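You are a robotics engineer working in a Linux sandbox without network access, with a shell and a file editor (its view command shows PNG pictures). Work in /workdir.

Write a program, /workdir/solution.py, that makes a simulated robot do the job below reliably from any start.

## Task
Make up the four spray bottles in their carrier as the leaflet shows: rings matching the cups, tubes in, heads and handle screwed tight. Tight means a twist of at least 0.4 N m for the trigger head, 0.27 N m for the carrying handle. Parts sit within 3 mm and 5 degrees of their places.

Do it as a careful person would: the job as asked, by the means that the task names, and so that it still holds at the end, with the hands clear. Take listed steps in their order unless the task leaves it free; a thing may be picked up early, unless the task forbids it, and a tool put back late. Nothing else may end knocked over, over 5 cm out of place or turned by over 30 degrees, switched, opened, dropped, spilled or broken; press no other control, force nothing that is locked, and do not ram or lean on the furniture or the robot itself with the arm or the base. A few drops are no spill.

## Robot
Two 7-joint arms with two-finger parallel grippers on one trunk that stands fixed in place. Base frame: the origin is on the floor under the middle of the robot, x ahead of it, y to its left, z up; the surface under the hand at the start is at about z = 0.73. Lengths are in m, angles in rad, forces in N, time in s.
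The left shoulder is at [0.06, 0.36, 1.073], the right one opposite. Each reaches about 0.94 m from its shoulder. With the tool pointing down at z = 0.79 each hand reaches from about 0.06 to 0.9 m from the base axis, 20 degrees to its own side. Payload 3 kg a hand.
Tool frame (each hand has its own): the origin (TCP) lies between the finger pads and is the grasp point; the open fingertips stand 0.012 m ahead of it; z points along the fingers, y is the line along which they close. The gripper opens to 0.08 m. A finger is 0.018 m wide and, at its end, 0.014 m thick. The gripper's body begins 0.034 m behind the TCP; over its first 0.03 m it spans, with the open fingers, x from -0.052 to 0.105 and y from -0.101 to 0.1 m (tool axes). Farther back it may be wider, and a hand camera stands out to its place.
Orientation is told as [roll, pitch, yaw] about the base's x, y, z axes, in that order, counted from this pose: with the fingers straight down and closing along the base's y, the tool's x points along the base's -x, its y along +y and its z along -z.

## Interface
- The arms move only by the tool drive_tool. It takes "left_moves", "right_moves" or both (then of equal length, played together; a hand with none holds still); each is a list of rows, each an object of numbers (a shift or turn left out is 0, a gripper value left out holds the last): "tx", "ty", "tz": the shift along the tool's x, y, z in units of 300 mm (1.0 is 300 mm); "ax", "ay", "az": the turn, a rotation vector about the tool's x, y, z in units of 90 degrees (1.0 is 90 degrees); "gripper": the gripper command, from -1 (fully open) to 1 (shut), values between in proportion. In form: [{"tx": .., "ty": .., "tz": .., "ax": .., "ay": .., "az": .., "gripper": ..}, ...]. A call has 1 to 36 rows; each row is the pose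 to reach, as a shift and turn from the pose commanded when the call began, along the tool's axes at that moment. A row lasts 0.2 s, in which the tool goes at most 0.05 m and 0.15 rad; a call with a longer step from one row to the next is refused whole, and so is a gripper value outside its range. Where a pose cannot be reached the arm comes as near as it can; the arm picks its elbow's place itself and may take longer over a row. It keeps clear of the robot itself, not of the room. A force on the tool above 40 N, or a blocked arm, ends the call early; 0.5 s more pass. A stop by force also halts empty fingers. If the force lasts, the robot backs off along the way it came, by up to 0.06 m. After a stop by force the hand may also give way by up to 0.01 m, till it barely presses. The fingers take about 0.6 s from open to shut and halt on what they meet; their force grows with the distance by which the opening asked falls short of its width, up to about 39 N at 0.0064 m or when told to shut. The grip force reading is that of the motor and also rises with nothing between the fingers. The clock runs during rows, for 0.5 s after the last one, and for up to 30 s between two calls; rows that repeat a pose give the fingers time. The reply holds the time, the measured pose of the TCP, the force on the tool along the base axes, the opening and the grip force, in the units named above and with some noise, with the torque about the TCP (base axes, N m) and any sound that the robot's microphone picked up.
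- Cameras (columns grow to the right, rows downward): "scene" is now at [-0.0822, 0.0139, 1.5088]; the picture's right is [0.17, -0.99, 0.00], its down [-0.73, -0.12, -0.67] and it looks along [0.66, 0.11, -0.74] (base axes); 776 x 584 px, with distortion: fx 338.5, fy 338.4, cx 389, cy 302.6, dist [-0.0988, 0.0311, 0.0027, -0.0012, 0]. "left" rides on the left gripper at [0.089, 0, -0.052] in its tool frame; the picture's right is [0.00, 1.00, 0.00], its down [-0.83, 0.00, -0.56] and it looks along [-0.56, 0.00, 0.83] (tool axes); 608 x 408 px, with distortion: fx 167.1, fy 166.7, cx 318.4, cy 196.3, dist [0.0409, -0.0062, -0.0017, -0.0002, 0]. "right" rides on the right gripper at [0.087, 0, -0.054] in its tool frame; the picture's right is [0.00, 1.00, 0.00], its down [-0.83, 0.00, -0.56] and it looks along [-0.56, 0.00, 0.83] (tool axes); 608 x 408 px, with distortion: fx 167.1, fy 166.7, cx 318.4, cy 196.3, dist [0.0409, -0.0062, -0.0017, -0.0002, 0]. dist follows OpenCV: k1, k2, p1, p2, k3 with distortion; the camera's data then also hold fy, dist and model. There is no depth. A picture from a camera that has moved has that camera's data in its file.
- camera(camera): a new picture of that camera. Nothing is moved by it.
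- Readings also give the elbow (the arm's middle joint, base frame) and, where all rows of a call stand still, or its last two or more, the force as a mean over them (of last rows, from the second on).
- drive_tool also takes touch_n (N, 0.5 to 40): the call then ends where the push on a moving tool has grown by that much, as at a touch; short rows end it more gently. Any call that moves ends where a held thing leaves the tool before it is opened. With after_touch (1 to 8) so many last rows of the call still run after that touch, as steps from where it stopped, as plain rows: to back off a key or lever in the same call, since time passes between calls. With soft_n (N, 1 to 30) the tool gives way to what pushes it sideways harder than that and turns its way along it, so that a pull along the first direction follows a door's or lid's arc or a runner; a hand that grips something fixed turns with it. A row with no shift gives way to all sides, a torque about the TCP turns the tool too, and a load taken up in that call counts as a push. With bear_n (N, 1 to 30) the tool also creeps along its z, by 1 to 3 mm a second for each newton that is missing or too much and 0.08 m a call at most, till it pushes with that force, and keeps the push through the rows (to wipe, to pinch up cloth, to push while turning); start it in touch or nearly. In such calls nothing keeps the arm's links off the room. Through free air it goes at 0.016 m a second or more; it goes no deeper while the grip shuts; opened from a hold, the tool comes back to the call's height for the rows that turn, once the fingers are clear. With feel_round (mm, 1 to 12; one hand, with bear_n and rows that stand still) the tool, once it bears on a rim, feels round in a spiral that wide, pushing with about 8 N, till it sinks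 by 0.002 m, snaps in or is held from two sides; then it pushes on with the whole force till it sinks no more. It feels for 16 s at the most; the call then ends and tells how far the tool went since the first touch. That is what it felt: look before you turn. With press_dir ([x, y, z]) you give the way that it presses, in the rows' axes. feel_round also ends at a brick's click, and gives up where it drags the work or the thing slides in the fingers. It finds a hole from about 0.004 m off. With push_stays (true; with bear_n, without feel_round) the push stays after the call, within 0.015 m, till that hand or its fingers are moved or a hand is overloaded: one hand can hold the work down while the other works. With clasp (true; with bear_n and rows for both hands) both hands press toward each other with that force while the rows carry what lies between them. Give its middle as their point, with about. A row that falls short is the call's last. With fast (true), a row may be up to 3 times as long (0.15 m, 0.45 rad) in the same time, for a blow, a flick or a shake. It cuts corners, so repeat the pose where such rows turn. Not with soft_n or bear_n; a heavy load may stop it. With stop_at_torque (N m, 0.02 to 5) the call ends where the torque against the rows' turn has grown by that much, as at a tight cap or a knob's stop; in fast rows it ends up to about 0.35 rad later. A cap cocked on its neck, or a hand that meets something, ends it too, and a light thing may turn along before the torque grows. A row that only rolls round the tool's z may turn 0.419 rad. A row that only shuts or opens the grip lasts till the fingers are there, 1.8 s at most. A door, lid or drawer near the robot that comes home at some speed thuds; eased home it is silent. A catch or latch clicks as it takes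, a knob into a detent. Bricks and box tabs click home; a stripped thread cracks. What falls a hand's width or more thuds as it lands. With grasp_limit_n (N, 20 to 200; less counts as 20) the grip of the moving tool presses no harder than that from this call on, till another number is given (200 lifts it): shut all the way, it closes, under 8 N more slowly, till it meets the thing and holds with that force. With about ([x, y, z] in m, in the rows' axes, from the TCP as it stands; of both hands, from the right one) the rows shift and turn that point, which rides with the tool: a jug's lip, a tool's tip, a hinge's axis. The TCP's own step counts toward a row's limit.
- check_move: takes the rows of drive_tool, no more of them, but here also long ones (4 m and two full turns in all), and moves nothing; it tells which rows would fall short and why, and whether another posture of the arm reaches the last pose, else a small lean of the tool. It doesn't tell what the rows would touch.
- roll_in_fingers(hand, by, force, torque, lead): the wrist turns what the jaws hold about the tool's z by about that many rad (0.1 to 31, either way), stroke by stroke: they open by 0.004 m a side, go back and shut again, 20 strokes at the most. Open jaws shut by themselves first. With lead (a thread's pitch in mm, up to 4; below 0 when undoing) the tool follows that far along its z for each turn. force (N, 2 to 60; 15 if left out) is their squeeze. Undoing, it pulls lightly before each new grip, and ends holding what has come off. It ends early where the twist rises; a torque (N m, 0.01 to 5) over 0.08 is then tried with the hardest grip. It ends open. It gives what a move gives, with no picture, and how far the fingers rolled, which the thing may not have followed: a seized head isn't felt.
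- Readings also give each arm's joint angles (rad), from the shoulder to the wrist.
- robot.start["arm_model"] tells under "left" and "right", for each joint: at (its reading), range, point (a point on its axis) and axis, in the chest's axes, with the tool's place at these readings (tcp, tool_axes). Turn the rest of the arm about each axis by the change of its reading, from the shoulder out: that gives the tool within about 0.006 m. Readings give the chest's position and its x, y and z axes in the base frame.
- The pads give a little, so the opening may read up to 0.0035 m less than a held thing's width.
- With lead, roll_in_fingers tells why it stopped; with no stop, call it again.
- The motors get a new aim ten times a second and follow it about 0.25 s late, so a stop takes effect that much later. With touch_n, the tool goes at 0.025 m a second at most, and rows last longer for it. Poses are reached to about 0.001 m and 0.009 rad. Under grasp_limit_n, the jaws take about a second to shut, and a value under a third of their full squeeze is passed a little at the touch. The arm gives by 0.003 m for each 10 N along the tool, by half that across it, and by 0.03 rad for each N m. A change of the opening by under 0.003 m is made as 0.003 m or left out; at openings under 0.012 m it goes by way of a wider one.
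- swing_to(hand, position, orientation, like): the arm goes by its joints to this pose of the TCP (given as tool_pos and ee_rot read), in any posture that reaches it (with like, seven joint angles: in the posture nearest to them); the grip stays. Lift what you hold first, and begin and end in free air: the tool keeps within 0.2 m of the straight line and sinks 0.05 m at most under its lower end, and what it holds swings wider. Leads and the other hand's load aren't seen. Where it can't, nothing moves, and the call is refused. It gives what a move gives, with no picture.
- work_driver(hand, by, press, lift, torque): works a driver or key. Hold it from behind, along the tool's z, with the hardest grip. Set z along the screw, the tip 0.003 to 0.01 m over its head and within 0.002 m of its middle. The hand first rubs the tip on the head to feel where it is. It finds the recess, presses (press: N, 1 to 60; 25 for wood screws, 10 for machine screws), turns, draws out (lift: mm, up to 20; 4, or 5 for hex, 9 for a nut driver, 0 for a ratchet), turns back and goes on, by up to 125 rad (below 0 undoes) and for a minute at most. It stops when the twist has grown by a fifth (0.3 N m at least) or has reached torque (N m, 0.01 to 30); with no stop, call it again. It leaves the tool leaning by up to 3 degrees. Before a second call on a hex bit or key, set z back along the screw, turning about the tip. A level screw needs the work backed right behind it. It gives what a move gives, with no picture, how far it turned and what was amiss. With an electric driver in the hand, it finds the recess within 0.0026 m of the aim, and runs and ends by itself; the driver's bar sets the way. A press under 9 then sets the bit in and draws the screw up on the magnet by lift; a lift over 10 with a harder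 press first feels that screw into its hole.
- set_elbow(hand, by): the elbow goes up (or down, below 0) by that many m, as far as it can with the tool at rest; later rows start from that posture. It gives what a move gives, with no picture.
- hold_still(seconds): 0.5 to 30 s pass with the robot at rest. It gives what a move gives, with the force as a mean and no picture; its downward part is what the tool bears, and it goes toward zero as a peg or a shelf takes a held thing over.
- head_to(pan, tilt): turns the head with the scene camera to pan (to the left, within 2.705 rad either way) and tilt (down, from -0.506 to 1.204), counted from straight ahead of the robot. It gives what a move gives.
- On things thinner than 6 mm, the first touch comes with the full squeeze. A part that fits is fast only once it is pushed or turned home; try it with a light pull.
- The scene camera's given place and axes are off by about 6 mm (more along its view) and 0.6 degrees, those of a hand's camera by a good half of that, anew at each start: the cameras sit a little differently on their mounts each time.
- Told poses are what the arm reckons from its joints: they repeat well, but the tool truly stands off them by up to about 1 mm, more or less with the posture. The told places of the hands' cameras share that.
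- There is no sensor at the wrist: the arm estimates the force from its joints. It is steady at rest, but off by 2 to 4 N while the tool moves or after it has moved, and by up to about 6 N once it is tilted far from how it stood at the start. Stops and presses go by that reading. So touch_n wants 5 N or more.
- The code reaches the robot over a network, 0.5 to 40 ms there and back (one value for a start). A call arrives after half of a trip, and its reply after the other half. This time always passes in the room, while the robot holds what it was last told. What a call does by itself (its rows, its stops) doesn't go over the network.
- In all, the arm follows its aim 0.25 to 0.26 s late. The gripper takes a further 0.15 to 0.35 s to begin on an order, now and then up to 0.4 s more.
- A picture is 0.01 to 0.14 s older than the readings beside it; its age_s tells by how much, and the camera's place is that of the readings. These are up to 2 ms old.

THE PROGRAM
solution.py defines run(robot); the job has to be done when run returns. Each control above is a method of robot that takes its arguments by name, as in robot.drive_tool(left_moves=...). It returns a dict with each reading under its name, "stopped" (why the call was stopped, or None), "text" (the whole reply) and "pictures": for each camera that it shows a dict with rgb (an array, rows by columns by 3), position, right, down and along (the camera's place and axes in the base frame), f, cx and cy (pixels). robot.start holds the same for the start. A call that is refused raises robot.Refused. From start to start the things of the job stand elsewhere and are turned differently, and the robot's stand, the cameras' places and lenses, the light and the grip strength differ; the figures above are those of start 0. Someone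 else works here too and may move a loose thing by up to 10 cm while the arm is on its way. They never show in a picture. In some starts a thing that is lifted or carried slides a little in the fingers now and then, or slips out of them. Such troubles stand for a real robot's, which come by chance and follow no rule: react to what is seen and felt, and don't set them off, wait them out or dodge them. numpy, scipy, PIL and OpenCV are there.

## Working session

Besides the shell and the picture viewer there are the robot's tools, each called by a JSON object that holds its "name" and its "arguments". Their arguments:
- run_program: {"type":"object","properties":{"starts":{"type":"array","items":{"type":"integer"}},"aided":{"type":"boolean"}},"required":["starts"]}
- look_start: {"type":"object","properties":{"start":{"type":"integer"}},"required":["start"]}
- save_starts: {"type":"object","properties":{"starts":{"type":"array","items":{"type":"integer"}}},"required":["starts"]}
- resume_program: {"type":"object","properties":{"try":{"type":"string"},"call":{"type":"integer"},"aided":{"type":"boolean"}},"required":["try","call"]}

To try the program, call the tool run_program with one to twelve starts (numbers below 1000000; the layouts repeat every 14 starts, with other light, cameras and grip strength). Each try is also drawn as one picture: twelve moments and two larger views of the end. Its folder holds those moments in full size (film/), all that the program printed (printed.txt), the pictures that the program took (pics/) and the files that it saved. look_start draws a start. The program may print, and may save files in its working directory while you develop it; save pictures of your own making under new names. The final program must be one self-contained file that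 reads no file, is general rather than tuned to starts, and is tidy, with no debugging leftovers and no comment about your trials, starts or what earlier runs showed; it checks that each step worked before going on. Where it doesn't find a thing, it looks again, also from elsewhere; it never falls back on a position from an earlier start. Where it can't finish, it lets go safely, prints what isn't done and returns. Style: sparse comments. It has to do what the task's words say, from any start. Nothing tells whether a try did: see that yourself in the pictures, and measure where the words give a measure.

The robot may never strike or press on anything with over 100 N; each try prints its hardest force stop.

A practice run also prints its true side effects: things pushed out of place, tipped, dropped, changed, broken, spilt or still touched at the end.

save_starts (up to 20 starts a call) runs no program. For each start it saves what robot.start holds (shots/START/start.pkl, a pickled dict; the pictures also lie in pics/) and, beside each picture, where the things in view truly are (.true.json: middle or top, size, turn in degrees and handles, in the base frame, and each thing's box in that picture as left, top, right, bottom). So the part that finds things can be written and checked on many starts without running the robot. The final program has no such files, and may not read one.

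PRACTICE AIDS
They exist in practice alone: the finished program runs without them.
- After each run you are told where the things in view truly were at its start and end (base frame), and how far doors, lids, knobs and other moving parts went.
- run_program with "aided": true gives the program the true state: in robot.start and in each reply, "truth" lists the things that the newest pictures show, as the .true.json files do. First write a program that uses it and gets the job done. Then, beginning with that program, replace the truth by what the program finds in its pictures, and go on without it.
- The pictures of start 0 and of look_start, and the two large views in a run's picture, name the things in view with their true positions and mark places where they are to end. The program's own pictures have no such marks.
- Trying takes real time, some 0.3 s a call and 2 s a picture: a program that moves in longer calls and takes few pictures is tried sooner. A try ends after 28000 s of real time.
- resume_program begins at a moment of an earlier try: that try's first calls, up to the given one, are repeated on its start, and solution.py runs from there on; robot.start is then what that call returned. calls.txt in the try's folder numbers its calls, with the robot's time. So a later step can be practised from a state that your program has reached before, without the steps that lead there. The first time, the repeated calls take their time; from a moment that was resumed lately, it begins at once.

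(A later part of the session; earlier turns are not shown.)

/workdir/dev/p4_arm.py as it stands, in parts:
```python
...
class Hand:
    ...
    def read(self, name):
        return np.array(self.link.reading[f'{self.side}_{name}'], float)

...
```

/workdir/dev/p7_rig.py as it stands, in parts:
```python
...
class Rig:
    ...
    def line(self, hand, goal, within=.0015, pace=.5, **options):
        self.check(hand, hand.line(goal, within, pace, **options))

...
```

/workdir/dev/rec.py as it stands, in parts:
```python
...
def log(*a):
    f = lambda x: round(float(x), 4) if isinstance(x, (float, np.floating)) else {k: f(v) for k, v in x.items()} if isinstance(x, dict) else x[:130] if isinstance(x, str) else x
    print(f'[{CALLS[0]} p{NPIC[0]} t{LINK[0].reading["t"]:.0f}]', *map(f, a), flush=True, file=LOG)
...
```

```bash
cd /workdir/dev; mkdir -p bak1; cp p[0-9]*_*.py bak1/; cat > wrap.py <<'E'
import ast,glob,io,tokenize,sys
W=120
def wrap_once(src):
    lines=src.split('\n'); toks=list(tokenize.generate_tokens(io.StringIO(src).readline)); stack=[]; opts={}
    for k,t in enumerate(toks):
        row,col=t.start; line=lines[row-1] if row<=len(lines) else ''
        if t.type==tokenize.OP and t.string in ')]}': stack.pop()
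        if stack and len(line)>W and not line.lstrip().startswith('log(') and toks[k-1].end[0]==row and toks[k-1].type not in (tokenize.NL,tokenize.NEWLINE,tokenize.INDENT,tokenize.DEDENT) and t.type not in (tokenize.NL,tokenize.NEWLINE):
            prev=toks[k-1].string; pr=0 if t.string=='for' else 1 if t.string=='if' and stack[-1][1] else 2 if prev==',' else 2 if t.string in('and','or') else 3 if t.string in ('+','else') else None
            if t.string=='for': stack[-1][1]=True
            ind=stack[-1][0]
            if pr is not None and t.string not in ')]}' and len(line[:col].rstrip())<=W and ind+len(line)-col<=W and ind<col-8:
                opts.setdefault(row,[]).append((len(stack),pr,-col,ind))
        elif stack and t.string=='for': stack[-1][1]=True
        if t.type==tokenize.OP and t.string in '([{': stack.append([col+1,False])
    for row in sorted(opts):
        d,pr,col,ind=min(opts[row]); col=-col; line=lines[row-1]
        if d>2 or ind>72: continue
        lines[row-1:row]=[line[:col].rstrip(),' '*ind+line[col:]]
        return '\n'.join(lines)
for f in sorted(glob.glob('p[0-9]*_*.py')):
    src=s=open(f).read()
    while True:
        n=wrap_once(s)
        if not n: break
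        s=n
    assert ast.dump(ast.parse(s))==ast.dump(ast.parse(src))
    if len(sys.argv)>1: open(f,'w').write(s)
    else: open('/tmp/'+f,'w').write(s)
E
python3 wrap.py; for f in p[0-9]*_*.py; do diff $f /tmp/$f | grep '^>' | cut -c3-; done | head -230
```

```text
        self.told = Pose(pic['position'],
                         Rotation.from_matrix(np.c_[pic['right'], pic['down'], pic['along']]).as_matrix())
        q = cv2.undistortPointsIter(np.reshape(uv, (-1, 1, 2)).astype(float), K, self.dist, None, None,
                                    (3, 20, 1e-6))[:, 0]
        small = cv2.resize(np.minimum(ratio, 1.05) * self.telling['clear'], None, fx=0.25, fy=0.25,
                           interpolation=cv2.INTER_AREA)
        bare = cv2.morphologyEx(cv2.medianBlur(small, 3), cv2.MORPH_CLOSE,
                                cv2.getStructuringElement(cv2.MORPH_ELLIPSE, (15, 15)))
        new, old = (np.log(cv2.GaussianBlur(rgb, (0, 0), 0.7) + 12)
                    for rgb in (self.rgb, cv2.remap(before.rgb, uv, None, cv2.INTER_CUBIC).clip(0)))
            return y[-1] + np.concatenate([np.sum((s[0].project(s[1](P)) - edge) * n, 1)
                                           for s, (P, n, edge) in zip(sights(y[:-1]), marks)])
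        return max(norm(a(self.middle) - b(self.middle)),
                   .05 * (angle(a.z, b.z) if self.round else norm(rotvec(a.R @ b.R.T))))
        self.pose = (pose or Pose(Z * height,
                                  rot(Z * turn * DEG))) * Pose(R=rot(Y * lean * DEG) @ DOWN) * Pose(-Z * shallow)
BAR_GRIPS += [Grip(0, 0, .021, .046, .2, pose=Pose(Z * .215, rot(X * roll * DEG) @ rot(Z * turn * DEG)))
              for roll in both_ways(12, 25) for turn in (0, 180)]
STEADYING = [Grip(height, lean, .053, .074, cost, shallow=.005, spins=72, stand_off=stand_off)
             for stand_off, cost in ((.05, 0), (.02, .3))
         + [Grip(height, lean, .053, .078, 1.0, shallow=.006, spins=48) for lean in both_ways(63, 74, 90, 106)
            for height in (.022, .05, .08)],
                for shallow, roll,
                cost in ((.002, 0, 0), (.005, 0, .25), (.005, 10, .6), (.005, -10, .6), (.0075, 0, 1.0))] + FLATS,
             TUBE: [Grip(height, lean, .004, .02, 1.0, shallow=shallow, spins=24)
                    for lean in both_ways(55, 70, 86, 105, 122)
             HANDLE: [Grip(height, lean, .0155, .034, 1.0, turn, .0065) for lean in both_ways(55, 72, 90)
                      for turn in (90, -90)
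            dq = pull + weight * (J @ np.linalg.solve(J.transpose(0, 2, 1) @ J + 1e-4 * np.eye(6),
                                                      e[..., None]))[..., 0]
        cost = np.where(ok & (abs(q[:, 6] - middle) < np.ptp(self.range[6]) / 2 - .17), self.strain(q),
                        np.inf).reshape(3, n)
                             elbow + .055 * ax[3], elbow - .055 * ax[3],
                             points[2] + ax[2] * ((elbow - points[2]) @ ax[2])])
    return np.all([(points[..., i] > lo - margin) & (points[..., i] < hi + margin)
                   for i, (lo, hi) in enumerate(bounds)], 0)
        return [((station or self.station) * Pose(place), CUP[colour])
                for place, colour in zip(CUP_PLACES, self.colours)]
        return next((part for part in self.parts
                     if part.kind is kind and part.state == 'fitted' and norm(flat(part.pose.p - place)) < .012), None)
        view.telling = {'free': free, **dict.fromkeys(COLOURS, free),
                        **dict.fromkeys(('clear', 'white', 'dark', 'black'), on_desk & free)}
    x = fit([*best[1:], 26 * DEG], [.01, .01, .03, .05], lambda x: [(v, place(x), LEAFLET, []) for v in views],
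            (6, 4, 3, 2))[0]
        lo, counts = corners.min(0) - self.PAD * self.STEP, 3 * ((np.ptp(corners, axis=0) / self.STEP
                                                                  + 2 * self.PAD) // 3 + 1)
                alike = {'clear': masks, 'new': (), 'white': (colour, 'any', 'clear'),
                         'dark': (colour, 'any', 'clear')}.get(colour, (colour, 'any'))
        return [np.where(((points - v.pose.p) @ v.pose.z > .02)[..., None], v.project(points), -1e7).astype(np.float32)
                for v in self.views]
            self.layers[colour, height] = self.likelihood(colour, (cv2.resize(uv, self.cells.shape[1::-1])
                                                                   for uv in self.pixels[height]))
        radii, heights = np.transpose([(.0268, z) for z in np.linspace(.01, .09, 6)]
                                      + [(.0195, .107), (.0115, .133), (.0115, .146)])
            score = sum(self.likelihood(c, self.pixels_of(places[:, colours == c])) @ weights[colours == c]
                        for c in set(colours))
            inside = cores[:, 3] - known.query(p[:, None] + (cores[:, :3] - kind.middle) @ R.transpose(0, 2, 1),
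                                               distance_upper_bound=.03)[0]
        p = self.cells[i, j] + heights[k, None] * Z - np.einsum('nij,nj->ni', R,
                                                                random.choice(points[colours == lead], len(k)))
        return max(found, key=lambda f: f[2] + .3 * f[1] if state == 'stray' else f[1] * (f[2] + .3),
                   default=(None, 0, 0))
    points, things = tube_.pose(np.r_[circle(.002, .154, 6),
                                      circle(.0085, .141, 12)]), world.things() + [(tube_.pose, TUBE.solids[3:])]
    shares = [sample(view.share('white'), view.project(seen)).mean()
              for view, seen in shown if len(seen) > len(points) / 2]
        x, agreement, _ = fit(vec(x, 0, z, 0, swing, 0, roll), spread,
                              lambda x: [(view, tool * pose(x), plain(kind), [])], reaches, np.zeros(7))
    tries = [attempt(0, 0, 0, 0, (7, 5, 3, 2, 1.5))] + [attempt(*start, (3, 2, 1.5))
                                                        for start in product(slides, (0, .003), swings, rolls)]
        rest = points([(pose, [s for s in solids if not is_work(pose, s)])
                       for pose, solids in world.things(but) + list(extra)])
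        return (abs(q - planned).max() < max(1.2, abs(hand.joints - steps[0][1]).max() + .3)
                and chain.strain(q) < chain.strain(planned) + .8
        return all(room.clearance(p, body) > min(.008, clearance - .002 + 2 * norm(p.p - pose.p))
                   and room.clearance(p, (), chain, q) > least - .002
    return [(pose, PALM + WRIST + fingers(round(gap, 3)))] + [(Pose(c), ball(r + .01))
                                                              for c, r in zip(*hand.chain.balls(q))]
        return [(tool, laden), (above, laden), (backed(above, LOOK_BACK), laden), (backed(tool, .03), empty),
                (backed(tool, STAND_OFF), empty)]
    return [(p, body)
            for p in (pose, backed(pose, grip.stand_off / 2), backed(pose, grip.stand_off), pose.shifted(Z * lift))]
            for cost, i,
            q in cheapest(hand, room, poses, costs, lambda i: approach(poses[i], grip, lift), limit, count)]
    poses = [(seat.pose * hold.inv()).turned(Z * yaw, seat.pose.p)
             for yaw in np.arange(0, 360 if seat.round else 1, 15) * DEG]
        costs = [cost + hidden(pose(LENS.p), seat.pose(circle(.012, 0, 8)), around).mean()
                 for cost, pose in zip(costs, poses)]
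                        places[hand, grip] = plan_place(hand, part.kind, grip.pose.inv(), grip.opening, seat, there,
                                                        limit)
        rests, onward = [rest.shifted(spot)
                         for rest in kind.rests if rest.z[2] < .7 or kind not in (HEAD, TUBE, HANDLE)], {}
            options = [(rest, grip, rest * variant) for rest in rests for grip in fitting[hand]
                       for variant in grip.variants[::2]
            for cost, i, _ in cheapest(hand, room, poses, list(map(tilt, poses)),
                                       lambda i: approach(poses[i], options[i][1], .03), count=14):
            options = [(Seat(rest, .01, round_=False), cost, variant) for rest, cost in onward.items()
                       for variant in pick.grip.variants]
                    poses[i], kind, options[i][2].inv(), pick.grip.opening),
                                       min([np.inf] + [plan[0] for plan in plans])):
        yield part.middle, [Pose(heading(bearing(part.pose.z) + turn) * s)
                            for s in np.arange(0, .045 * size + .02, .015)]
        return [(pose, pieces(0.0))
                for pose in [step * starts[i] for step in steps] + [backed(starts[i], s) for s in (.025, .05)]]
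    return [(cost, hand, starts[i], q) for hand in hands
            for cost, i, q in cheapest(hand, room, starts, list(map(tilt, starts)), stops)]
    near = [(pose.inv(), s) for pose, solids in world.things([part])
            for s in solids if norm(pose(s.middle) - part.middle) < s.radius + .3]
        return max([0, (world.ground(points) - points[:, 2]).max()]
                   + [-s.distance(back(points)).min() for back, s in near])
                plans += [(cost + pick.cost, hand, [step * start for step in steps], q)
                          for cost, hand, start, q in strokes if pick]
                    (poses[i].turned(-Z * turn, head.pose.p), laden) for turn in (TWIST + 5 * DEG, 0)]
                                       + approach(poses[i], grip, 0),
        options = [(turn, pitch, nearer) for turn in (0, 30, -30, 60, -60) for pitch in (10, -5, -20)
                   for nearer in (0, .08, .16)]
        poses = [eye_at(point + Z * height - heading((yaw + turn) * DEG) * (back + nearer), yaw + turn, pitch)
                 for turn, pitch, nearer in options]
        for _, i, q in cheapest(hand, Room(self.world), poses, costs, lambda i: [(poses[i], pieces(WIDEST + .02))],
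                                count=2):
            views += [self.look_at(hand, self.world.station([x, y, 0]), height, yaw=yaw)
                      for x, y in OUTLOOKS[hand.side]]
        turns = all_round(UPRIGHT, 1 if kind.round else 4 if kind is HANDLE else 12,
                          np.pi if kind is HANDLE else 2 * np.pi)
        found, agreement = max((verify(self.world, Part(kind, pose * Pose(R=R), state), views, .003) for R in turns),
                               key=lambda found: found[1])
        if agreement > (.46 if state == 'fitted'
                        and kind not in (BOTTLE, TUBE) else .36) and norm(found.p - pose.p) < .007:
                 if not any(part.kind is other.kind and part.kind.distance(part.pose, other.pose) < .004
                            for other in others)]
        pairs = [(view, before) for view in views
                 for before in earlier if norm(view.pose(.1 * Z) - before.pose(.1 * Z)) < .01]
                self.world.parts = [other for other in self.world.parts
                                    if other is not part] + [Part(kind, pose, 'fitted')]
        if agreement < (.25 if part.state == 'fitted'
                        else .34) or part.state == 'fitted' and norm(pose.p - part.pose.p) > .007:
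            plan = plan_place(hand, hand.load.kind, hand.hold, hand.taken.grip.opening, seat,
                              self.room(hand, seat.work))
            others = [part.thing for part in self.world.parts
                      if part.kind is not BOTTLE and all(part.pose is not pose for pose, _ in seat.marks)]
        rows = creep(start, entered, .002) + creep(entered, nearly,
                                                   .005) + creep(nearly, tool.shifted(Z * (seat.play[0] - .004)), .0015)
                    self.lay_down(hand, Seat(hand.load.pose, lift_of(hand.load) - .012, [(self.world.station, RACK)],
                                             False))
            marks = [ring.thing if ring
                     else (bottle.pose, plain(BOTTLE)[1:])] + ([(tube_.pose, plain(TUBE)[2:])] if tube_ else [])
        order = [(BOTTLE, i) for i in (1, 0, 3, 2)] + [(self.layers(i)[n], i) for n in (1, 2, 3)
                                                       for i in range(4)] + [(HANDLE, 0)]
        standing = [part for part in self.world.parts
                    if part.kind is HANDLE and part.state == 'home' and part not in parts
        parts, seat = [part for part in self.world.parts
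                       if part.kind is kind and part.state != 'fitted'], self.seat(kind, i)
            ways = lambda low, high: [(abs(way - np.clip(way, low, high)), np.clip(way, low, high))
                                      for way in (turn, turn - np.sign(turn) * 2 * np.pi)]
        holder, twister = next(plan_tightening(self.world, self.hands, self.world.fitted(BOTTLE, head.pose.p), head),
                               (None, None))
```

```bash
cd /workdir/dev; grep -n '.\{126,\}' p[0-9]*_*.py | grep -v ' log(' | sed 's/^\(p[0-9]\)_[a-z]*.py/\1/; s/:  */:/'
```

```text
p2:81:small = cv2.resize(np.minimum(ratio, 1.05) * self.telling['clear'], None, fx=0.25, fy=0.25, interpolation=cv2.INTER_AREA)
p2:82:bare = cv2.morphologyEx(cv2.medianBlur(small, 3), cv2.MORPH_CLOSE, cv2.getStructuringElement(cv2.MORPH_ELLIPSE, (15, 15)))
p2:97:new, old = (np.log(cv2.GaussianBlur(rgb, (0, 0), 0.7) + 12) for rgb in (self.rgb, cv2.remap(before.rgb, uv, None, cv2.INTER_CUBIC).clip(0)))
p2:99:self.edges = np.float32(np.dstack([*([xx - yy, yy - xx, 4 * xy] / (xx + yy + 2 * busy + .0005)), free]) * free[..., None])
p2:100:self.maps['new'] = np.float32(ramp(np.linalg.norm(new - old - np.median(new - old), axis=2) / (1 + 3 * np.sqrt(busy)), 0.08, 0.2))
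p2:204:return y[-1] + np.concatenate([np.sum((s[0].project(s[1](P)) - edge) * n, 1) for s, (P, n, edge) in zip(sights(y[:-1]), marks)])
p3:53:"""A sort of part, with its origin at its foot and z along its axis; the turns in which it can rest, and what shows when it is fitted."""
p3:62:return max(norm(a(self.middle) - b(self.middle)), .05 * (angle(a.z, b.z) if self.round else norm(rotvec(a.R @ b.R.T))))
p3:80:prism([(-12, 30.7), (14, 30), (36.2, 39.5), (35.1, 59.7), (10, 59.5), (-14.8, 53), (-23.3, 46)], .0087, 'white'),
p3:125:BAR_GRIPS += [Grip(0, 0, .021, .046, .2, pose=Pose(Z * .215, rot(X * roll * DEG) @ rot(Z * turn * DEG))) for roll in both_ways(12, 25) for turn in (0, 180)]
p3:128:STEADYING = [Grip(height, lean, .053, .074, cost, shallow=.005, spins=72, stand_off=stand_off) for stand_off, cost in ((.05, 0), (.02, .3))
p3:131:+ [Grip(height, lean, .053, .078, 1.0, shallow=.006, spins=48) for lean in both_ways(63, 74, 90, 106) for height in (.022, .05, .08)],
p3:136:for shallow, roll, cost in ((.002, 0, 0), (.005, 0, .25), (.005, 10, .6), (.005, -10, .6), (.0075, 0, 1.0))] + FLATS,
p3:156:HANDLE: [Grip(height, lean, .0155, .034, 1.0, turn, .0065) for lean in both_ways(55, 72, 90) for turn in (90, -90)
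p5:45:return next((part for part in self.parts if part.kind is kind and part.state == 'fitted' and norm(flat(part.pose.p - place)) < .012), None)
p5:72:view.telling = {'free': free, **dict.fromkeys(COLOURS, free), **dict.fromkeys(('clear', 'white', 'dark', 'black'), on_desk & free)}
p5:140:inside, outside = (sample(light, views[0].project(places @ world.station.R.T + place([0, 0, yaw, 26 * DEG])(frame(m))))
p5:146:x = fit([*best[1:], 26 * DEG], [.01, .01, .03, .05], lambda x: [(v, place(x), LEAFLET, []) for v in views], (6, 4, 3, 2))[0]
p5:158:inner = s.middle + (inner - s.middle) * np.maximum(.6, 1 - .005 / np.linalg.norm(inner - s.middle, axis=1))[:, None]
p5:175:lo, counts = corners.min(0) - self.PAD * self.STEP, 3 * ((np.ptp(corners, axis=0) / self.STEP + 2 * self.PAD) // 3 + 1)
p5:200:alike = {'clear': masks, 'new': (), 'white': (colour, 'any', 'clear'), 'dark': (colour, 'any', 'clear')}.get(colour, (colour, 'any'))
p5:207:return [np.where(((points - v.pose.p) @ v.pose.z > .02)[..., None], v.project(points), -1e7).astype(np.float32) for v in self.views]
p5:217:self.layers[colour, height] = self.likelihood(colour, (cv2.resize(uv, self.cells.shape[1::-1]) for uv in self.pixels[height]))
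p5:243:radii, heights = np.transpose([(.0268, z) for z in np.linspace(.01, .09, 6)] + [(.0195, .107), (.0115, .133), (.0115, .146)])
p5:261:known = cKDTree(np.vstack([pose(s.skin[np.hypot(*s.skin[:, :2].T) > (s.bore or [-1])[0]]) for pose, solids in self.world.things() for s in solids]))
p5:266:score = sum(self.likelihood(c, self.pixels_of(places[:, colours == c])) @ weights[colours == c] for c in set(colours))
p5:267:inside = cores[:, 3] - known.query(p[:, None] + (cores[:, :3] - kind.middle) @ R.transpose(0, 2, 1), distance_upper_bound=.03)[0]
p5:269:unseen = hidden(self.views[0].pose.p, p, self.world.leaflet[:1]) | ~within(self.world.station.inv()(p), DESK, .01)
p5:276:p = self.cells[i, j] + heights[k, None] * Z - np.einsum('nij,nj->ni', R, random.choice(points[colours == lead], len(k)))
p5:324:"""From 0 to 1, how white the top of a fitted tube is in all the views that show it; an empty neck has the same outline."""
p5:325:points, things = tube_.pose(np.r_[circle(.002, .154, 6), circle(.0085, .141, 12)]), world.things() + [(tube_.pose, TUBE.solids[3:])]
p5:353:return len(points) > 50 and norm(part.middle - view.pose.p) < .35 and verify(world, part, [view], .002, .02, (4, 2))[1] < .27
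p5:382:x, agreement, _ = fit(vec(x, 0, z, 0, swing, 0, roll), spread, lambda x: [(view, tool * pose(x), plain(kind), [])], reaches, np.zeros(7))
p5:387:tries = [attempt(0, 0, 0, 0, (7, 5, 3, 2, 1.5))] + [attempt(*start, (3, 2, 1.5)) for start in product(slides, (0, .003), swings, rolls)]
p6:21:rest = points([(pose, [s for s in solids if not is_work(pose, s)]) for pose, solids in world.things(but) + list(extra)])
p6:39:least = min(least, (corners[:, 2] - self.world.ground(corners, .003)).min() - (.001 if touches else margin) * care)
p6:42:points = frame.inv()(points[tree.query_ball_point(frame(solid.middle), solid.radius + reach, return_sorted=False)])
p6:192:"""The steps at which the arm has to swing back to its planned posture, from which its elbow drifts; None if it can't keep clear."""
p6:197:return (abs(q - planned).max() < max(1.2, abs(hand.joints - steps[0][1]).max() + .3) and chain.strain(q) < chain.strain(planned) + .8
p6:202:return all(room.clearance(p, body) > min(.008, clearance - .002 + 2 * norm(p.p - pose.p)) and room.clearance(p, (), chain, q) > least - .002
p6:231:A round seat takes it at any turn; others are places to lay it down. It is home if it touches within play of its height."""
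p6:240:return [(tool, laden), (above, laden), (backed(above, LOOK_BACK), laden), (backed(tool, .03), empty), (backed(tool, STAND_OFF), empty)]
p6:258:return [(p, body) for p in (pose, backed(pose, grip.stand_off / 2), backed(pose, grip.stand_off), pose.shifted(Z * lift))]
p6:270:poses = [(seat.pose * hold.inv()).turned(Z * yaw, seat.pose.p) for yaw in np.arange(0, 360 if seat.round else 1, 15) * DEG]
p6:274:costs = [cost + hidden(pose(LENS.p), seat.pose(circle(.012, 0, 8)), around).mean() for cost, pose in zip(costs, poses)]
p6:321:options = [(rest, grip, rest * variant) for rest in rests for grip in fitting[hand] for variant in grip.variants[::2]
p6:324:for cost, i, _ in cheapest(hand, room, poses, list(map(tilt, poses)), lambda i: approach(poses[i], options[i][1], .03), count=14):
p6:328:options = [(Seat(rest, .01, round_=False), cost, variant) for rest, cost in onward.items() for variant in pick.grip.variants]
p6:348:"""Where shut fingertips can be set down behind the point and go along with the steps, each as (cost, hand, pose, posture)."""
p6:357:return [(pose, pieces(0.0)) for pose in [step * starts[i] for step in steps] + [backed(starts[i], s) for s in (.025, .05)]]
p6:359:starts = [behind(Pose(level(point, floor + tip_depth(lean)), rot(Z * (bearing(way) + yaw * DEG)) @ rot(Y * lean * DEG) @ DOWN))
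p6:361:return [(cost, hand, starts[i], q) for hand in hands for cost, i, q in cheapest(hand, room, starts, list(map(tilt, starts)), stops)]
p6:367:near = [(pose.inv(), s) for pose, solids in world.things([part]) for s in solids if norm(pose(s.middle) - part.middle) < s.radius + .3]
p6:376:if depth(np.vstack([step(skin) for step in steps])) < depth(skin) + .009 and within(world.station.inv()(steps[-1](skin)), DESK, -.02).all():
p6:380:plans += [(cost + pick.cost, hand, [step * start for step in steps], q) for cost, hand, start, q in strokes if pick]
p6:408:found.append((pick, sweep(hand, around, pick.tool, pick.q, pieces(grip.opening, part.kind, grip.pose.inv()), part.pose.p)))
p6:433:(poses[i].turned(-Z * turn, head.pose.p), laden) for turn in (TWIST + 5 * DEG, 0)] + approach(poses[i], grip, 0),
p7:100:options = [(turn, pitch, nearer) for turn in (0, 30, -30, 60, -60) for pitch in (10, -5, -20) for nearer in (0, .08, .16)]
p7:101:poses = [eye_at(point + Z * height - heading((yaw + turn) * DEG) * (back + nearer), yaw + turn, pitch) for turn, pitch, nearer in options]
p7:160:found, agreement = max((verify(self.world, Part(kind, pose * Pose(R=R), state), views, .003) for R in turns), key=lambda found: found[1])
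p7:171:if not any(part.kind is other.kind and part.kind.distance(part.pose, other.pose) < .004 for other in others)]
p7:172:pairs = [(view, before) for view in views for before in earlier if norm(view.pose(.1 * Z) - before.pose(.1 * Z)) < .01]
p7:263:"""Looks at a part from where the hand is and corrects its pose; at a first try, also sees that its neighbours are still there."""
p7:267:if agreement < (.25 if part.state == 'fitted' else .34) or part.state == 'fitted' and norm(pose.p - part.pose.p) > .007:
p7:340:others = [part.thing for part in self.world.parts if part.kind is not BOTTLE and all(part.pose is not pose for pose, _ in seat.marks)]
p7:374:rows = creep(start, entered, .002) + creep(entered, nearly, .005) + creep(nearly, tool.shifted(Z * (seat.play[0] - .004)), .0015)
p8:28:marks = [ring.thing if ring else (bottle.pose, plain(BOTTLE)[1:])] + ([(tube_.pose, plain(TUBE)[2:])] if tube_ else [])
p8:40:order = [(BOTTLE, i) for i in (1, 0, 3, 2)] + [(self.layers(i)[n], i) for n in (1, 2, 3) for i in range(4)] + [(HANDLE, 0)]
p8:66:unsure = not isinstance(trouble, Misjudged) or failures[name] % 3 == 0 or any(hand.taken for hand in self.hands)
p8:152:at, turned, sunk, sinking = low, turned + high - low, sunk + max(0, gain), gain > HEAD_PITCH * (high - low) / (6 * np.pi)
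p8:167:ways = lambda low, high: [(abs(way - np.clip(way, low, high)), np.clip(way, low, high)) for way in (turn, turn - np.sign(turn) * 2 * np.pi)]
p8:178:holder, twister = next(plan_tightening(self.world, self.hands, self.world.fitted(BOTTLE, head.pose.p), head), (None, None))
p8:238:"""Turns clockwise, at most to the angle end; where the twist seems to rise, goes on by small steps and reads it at rest."""
```

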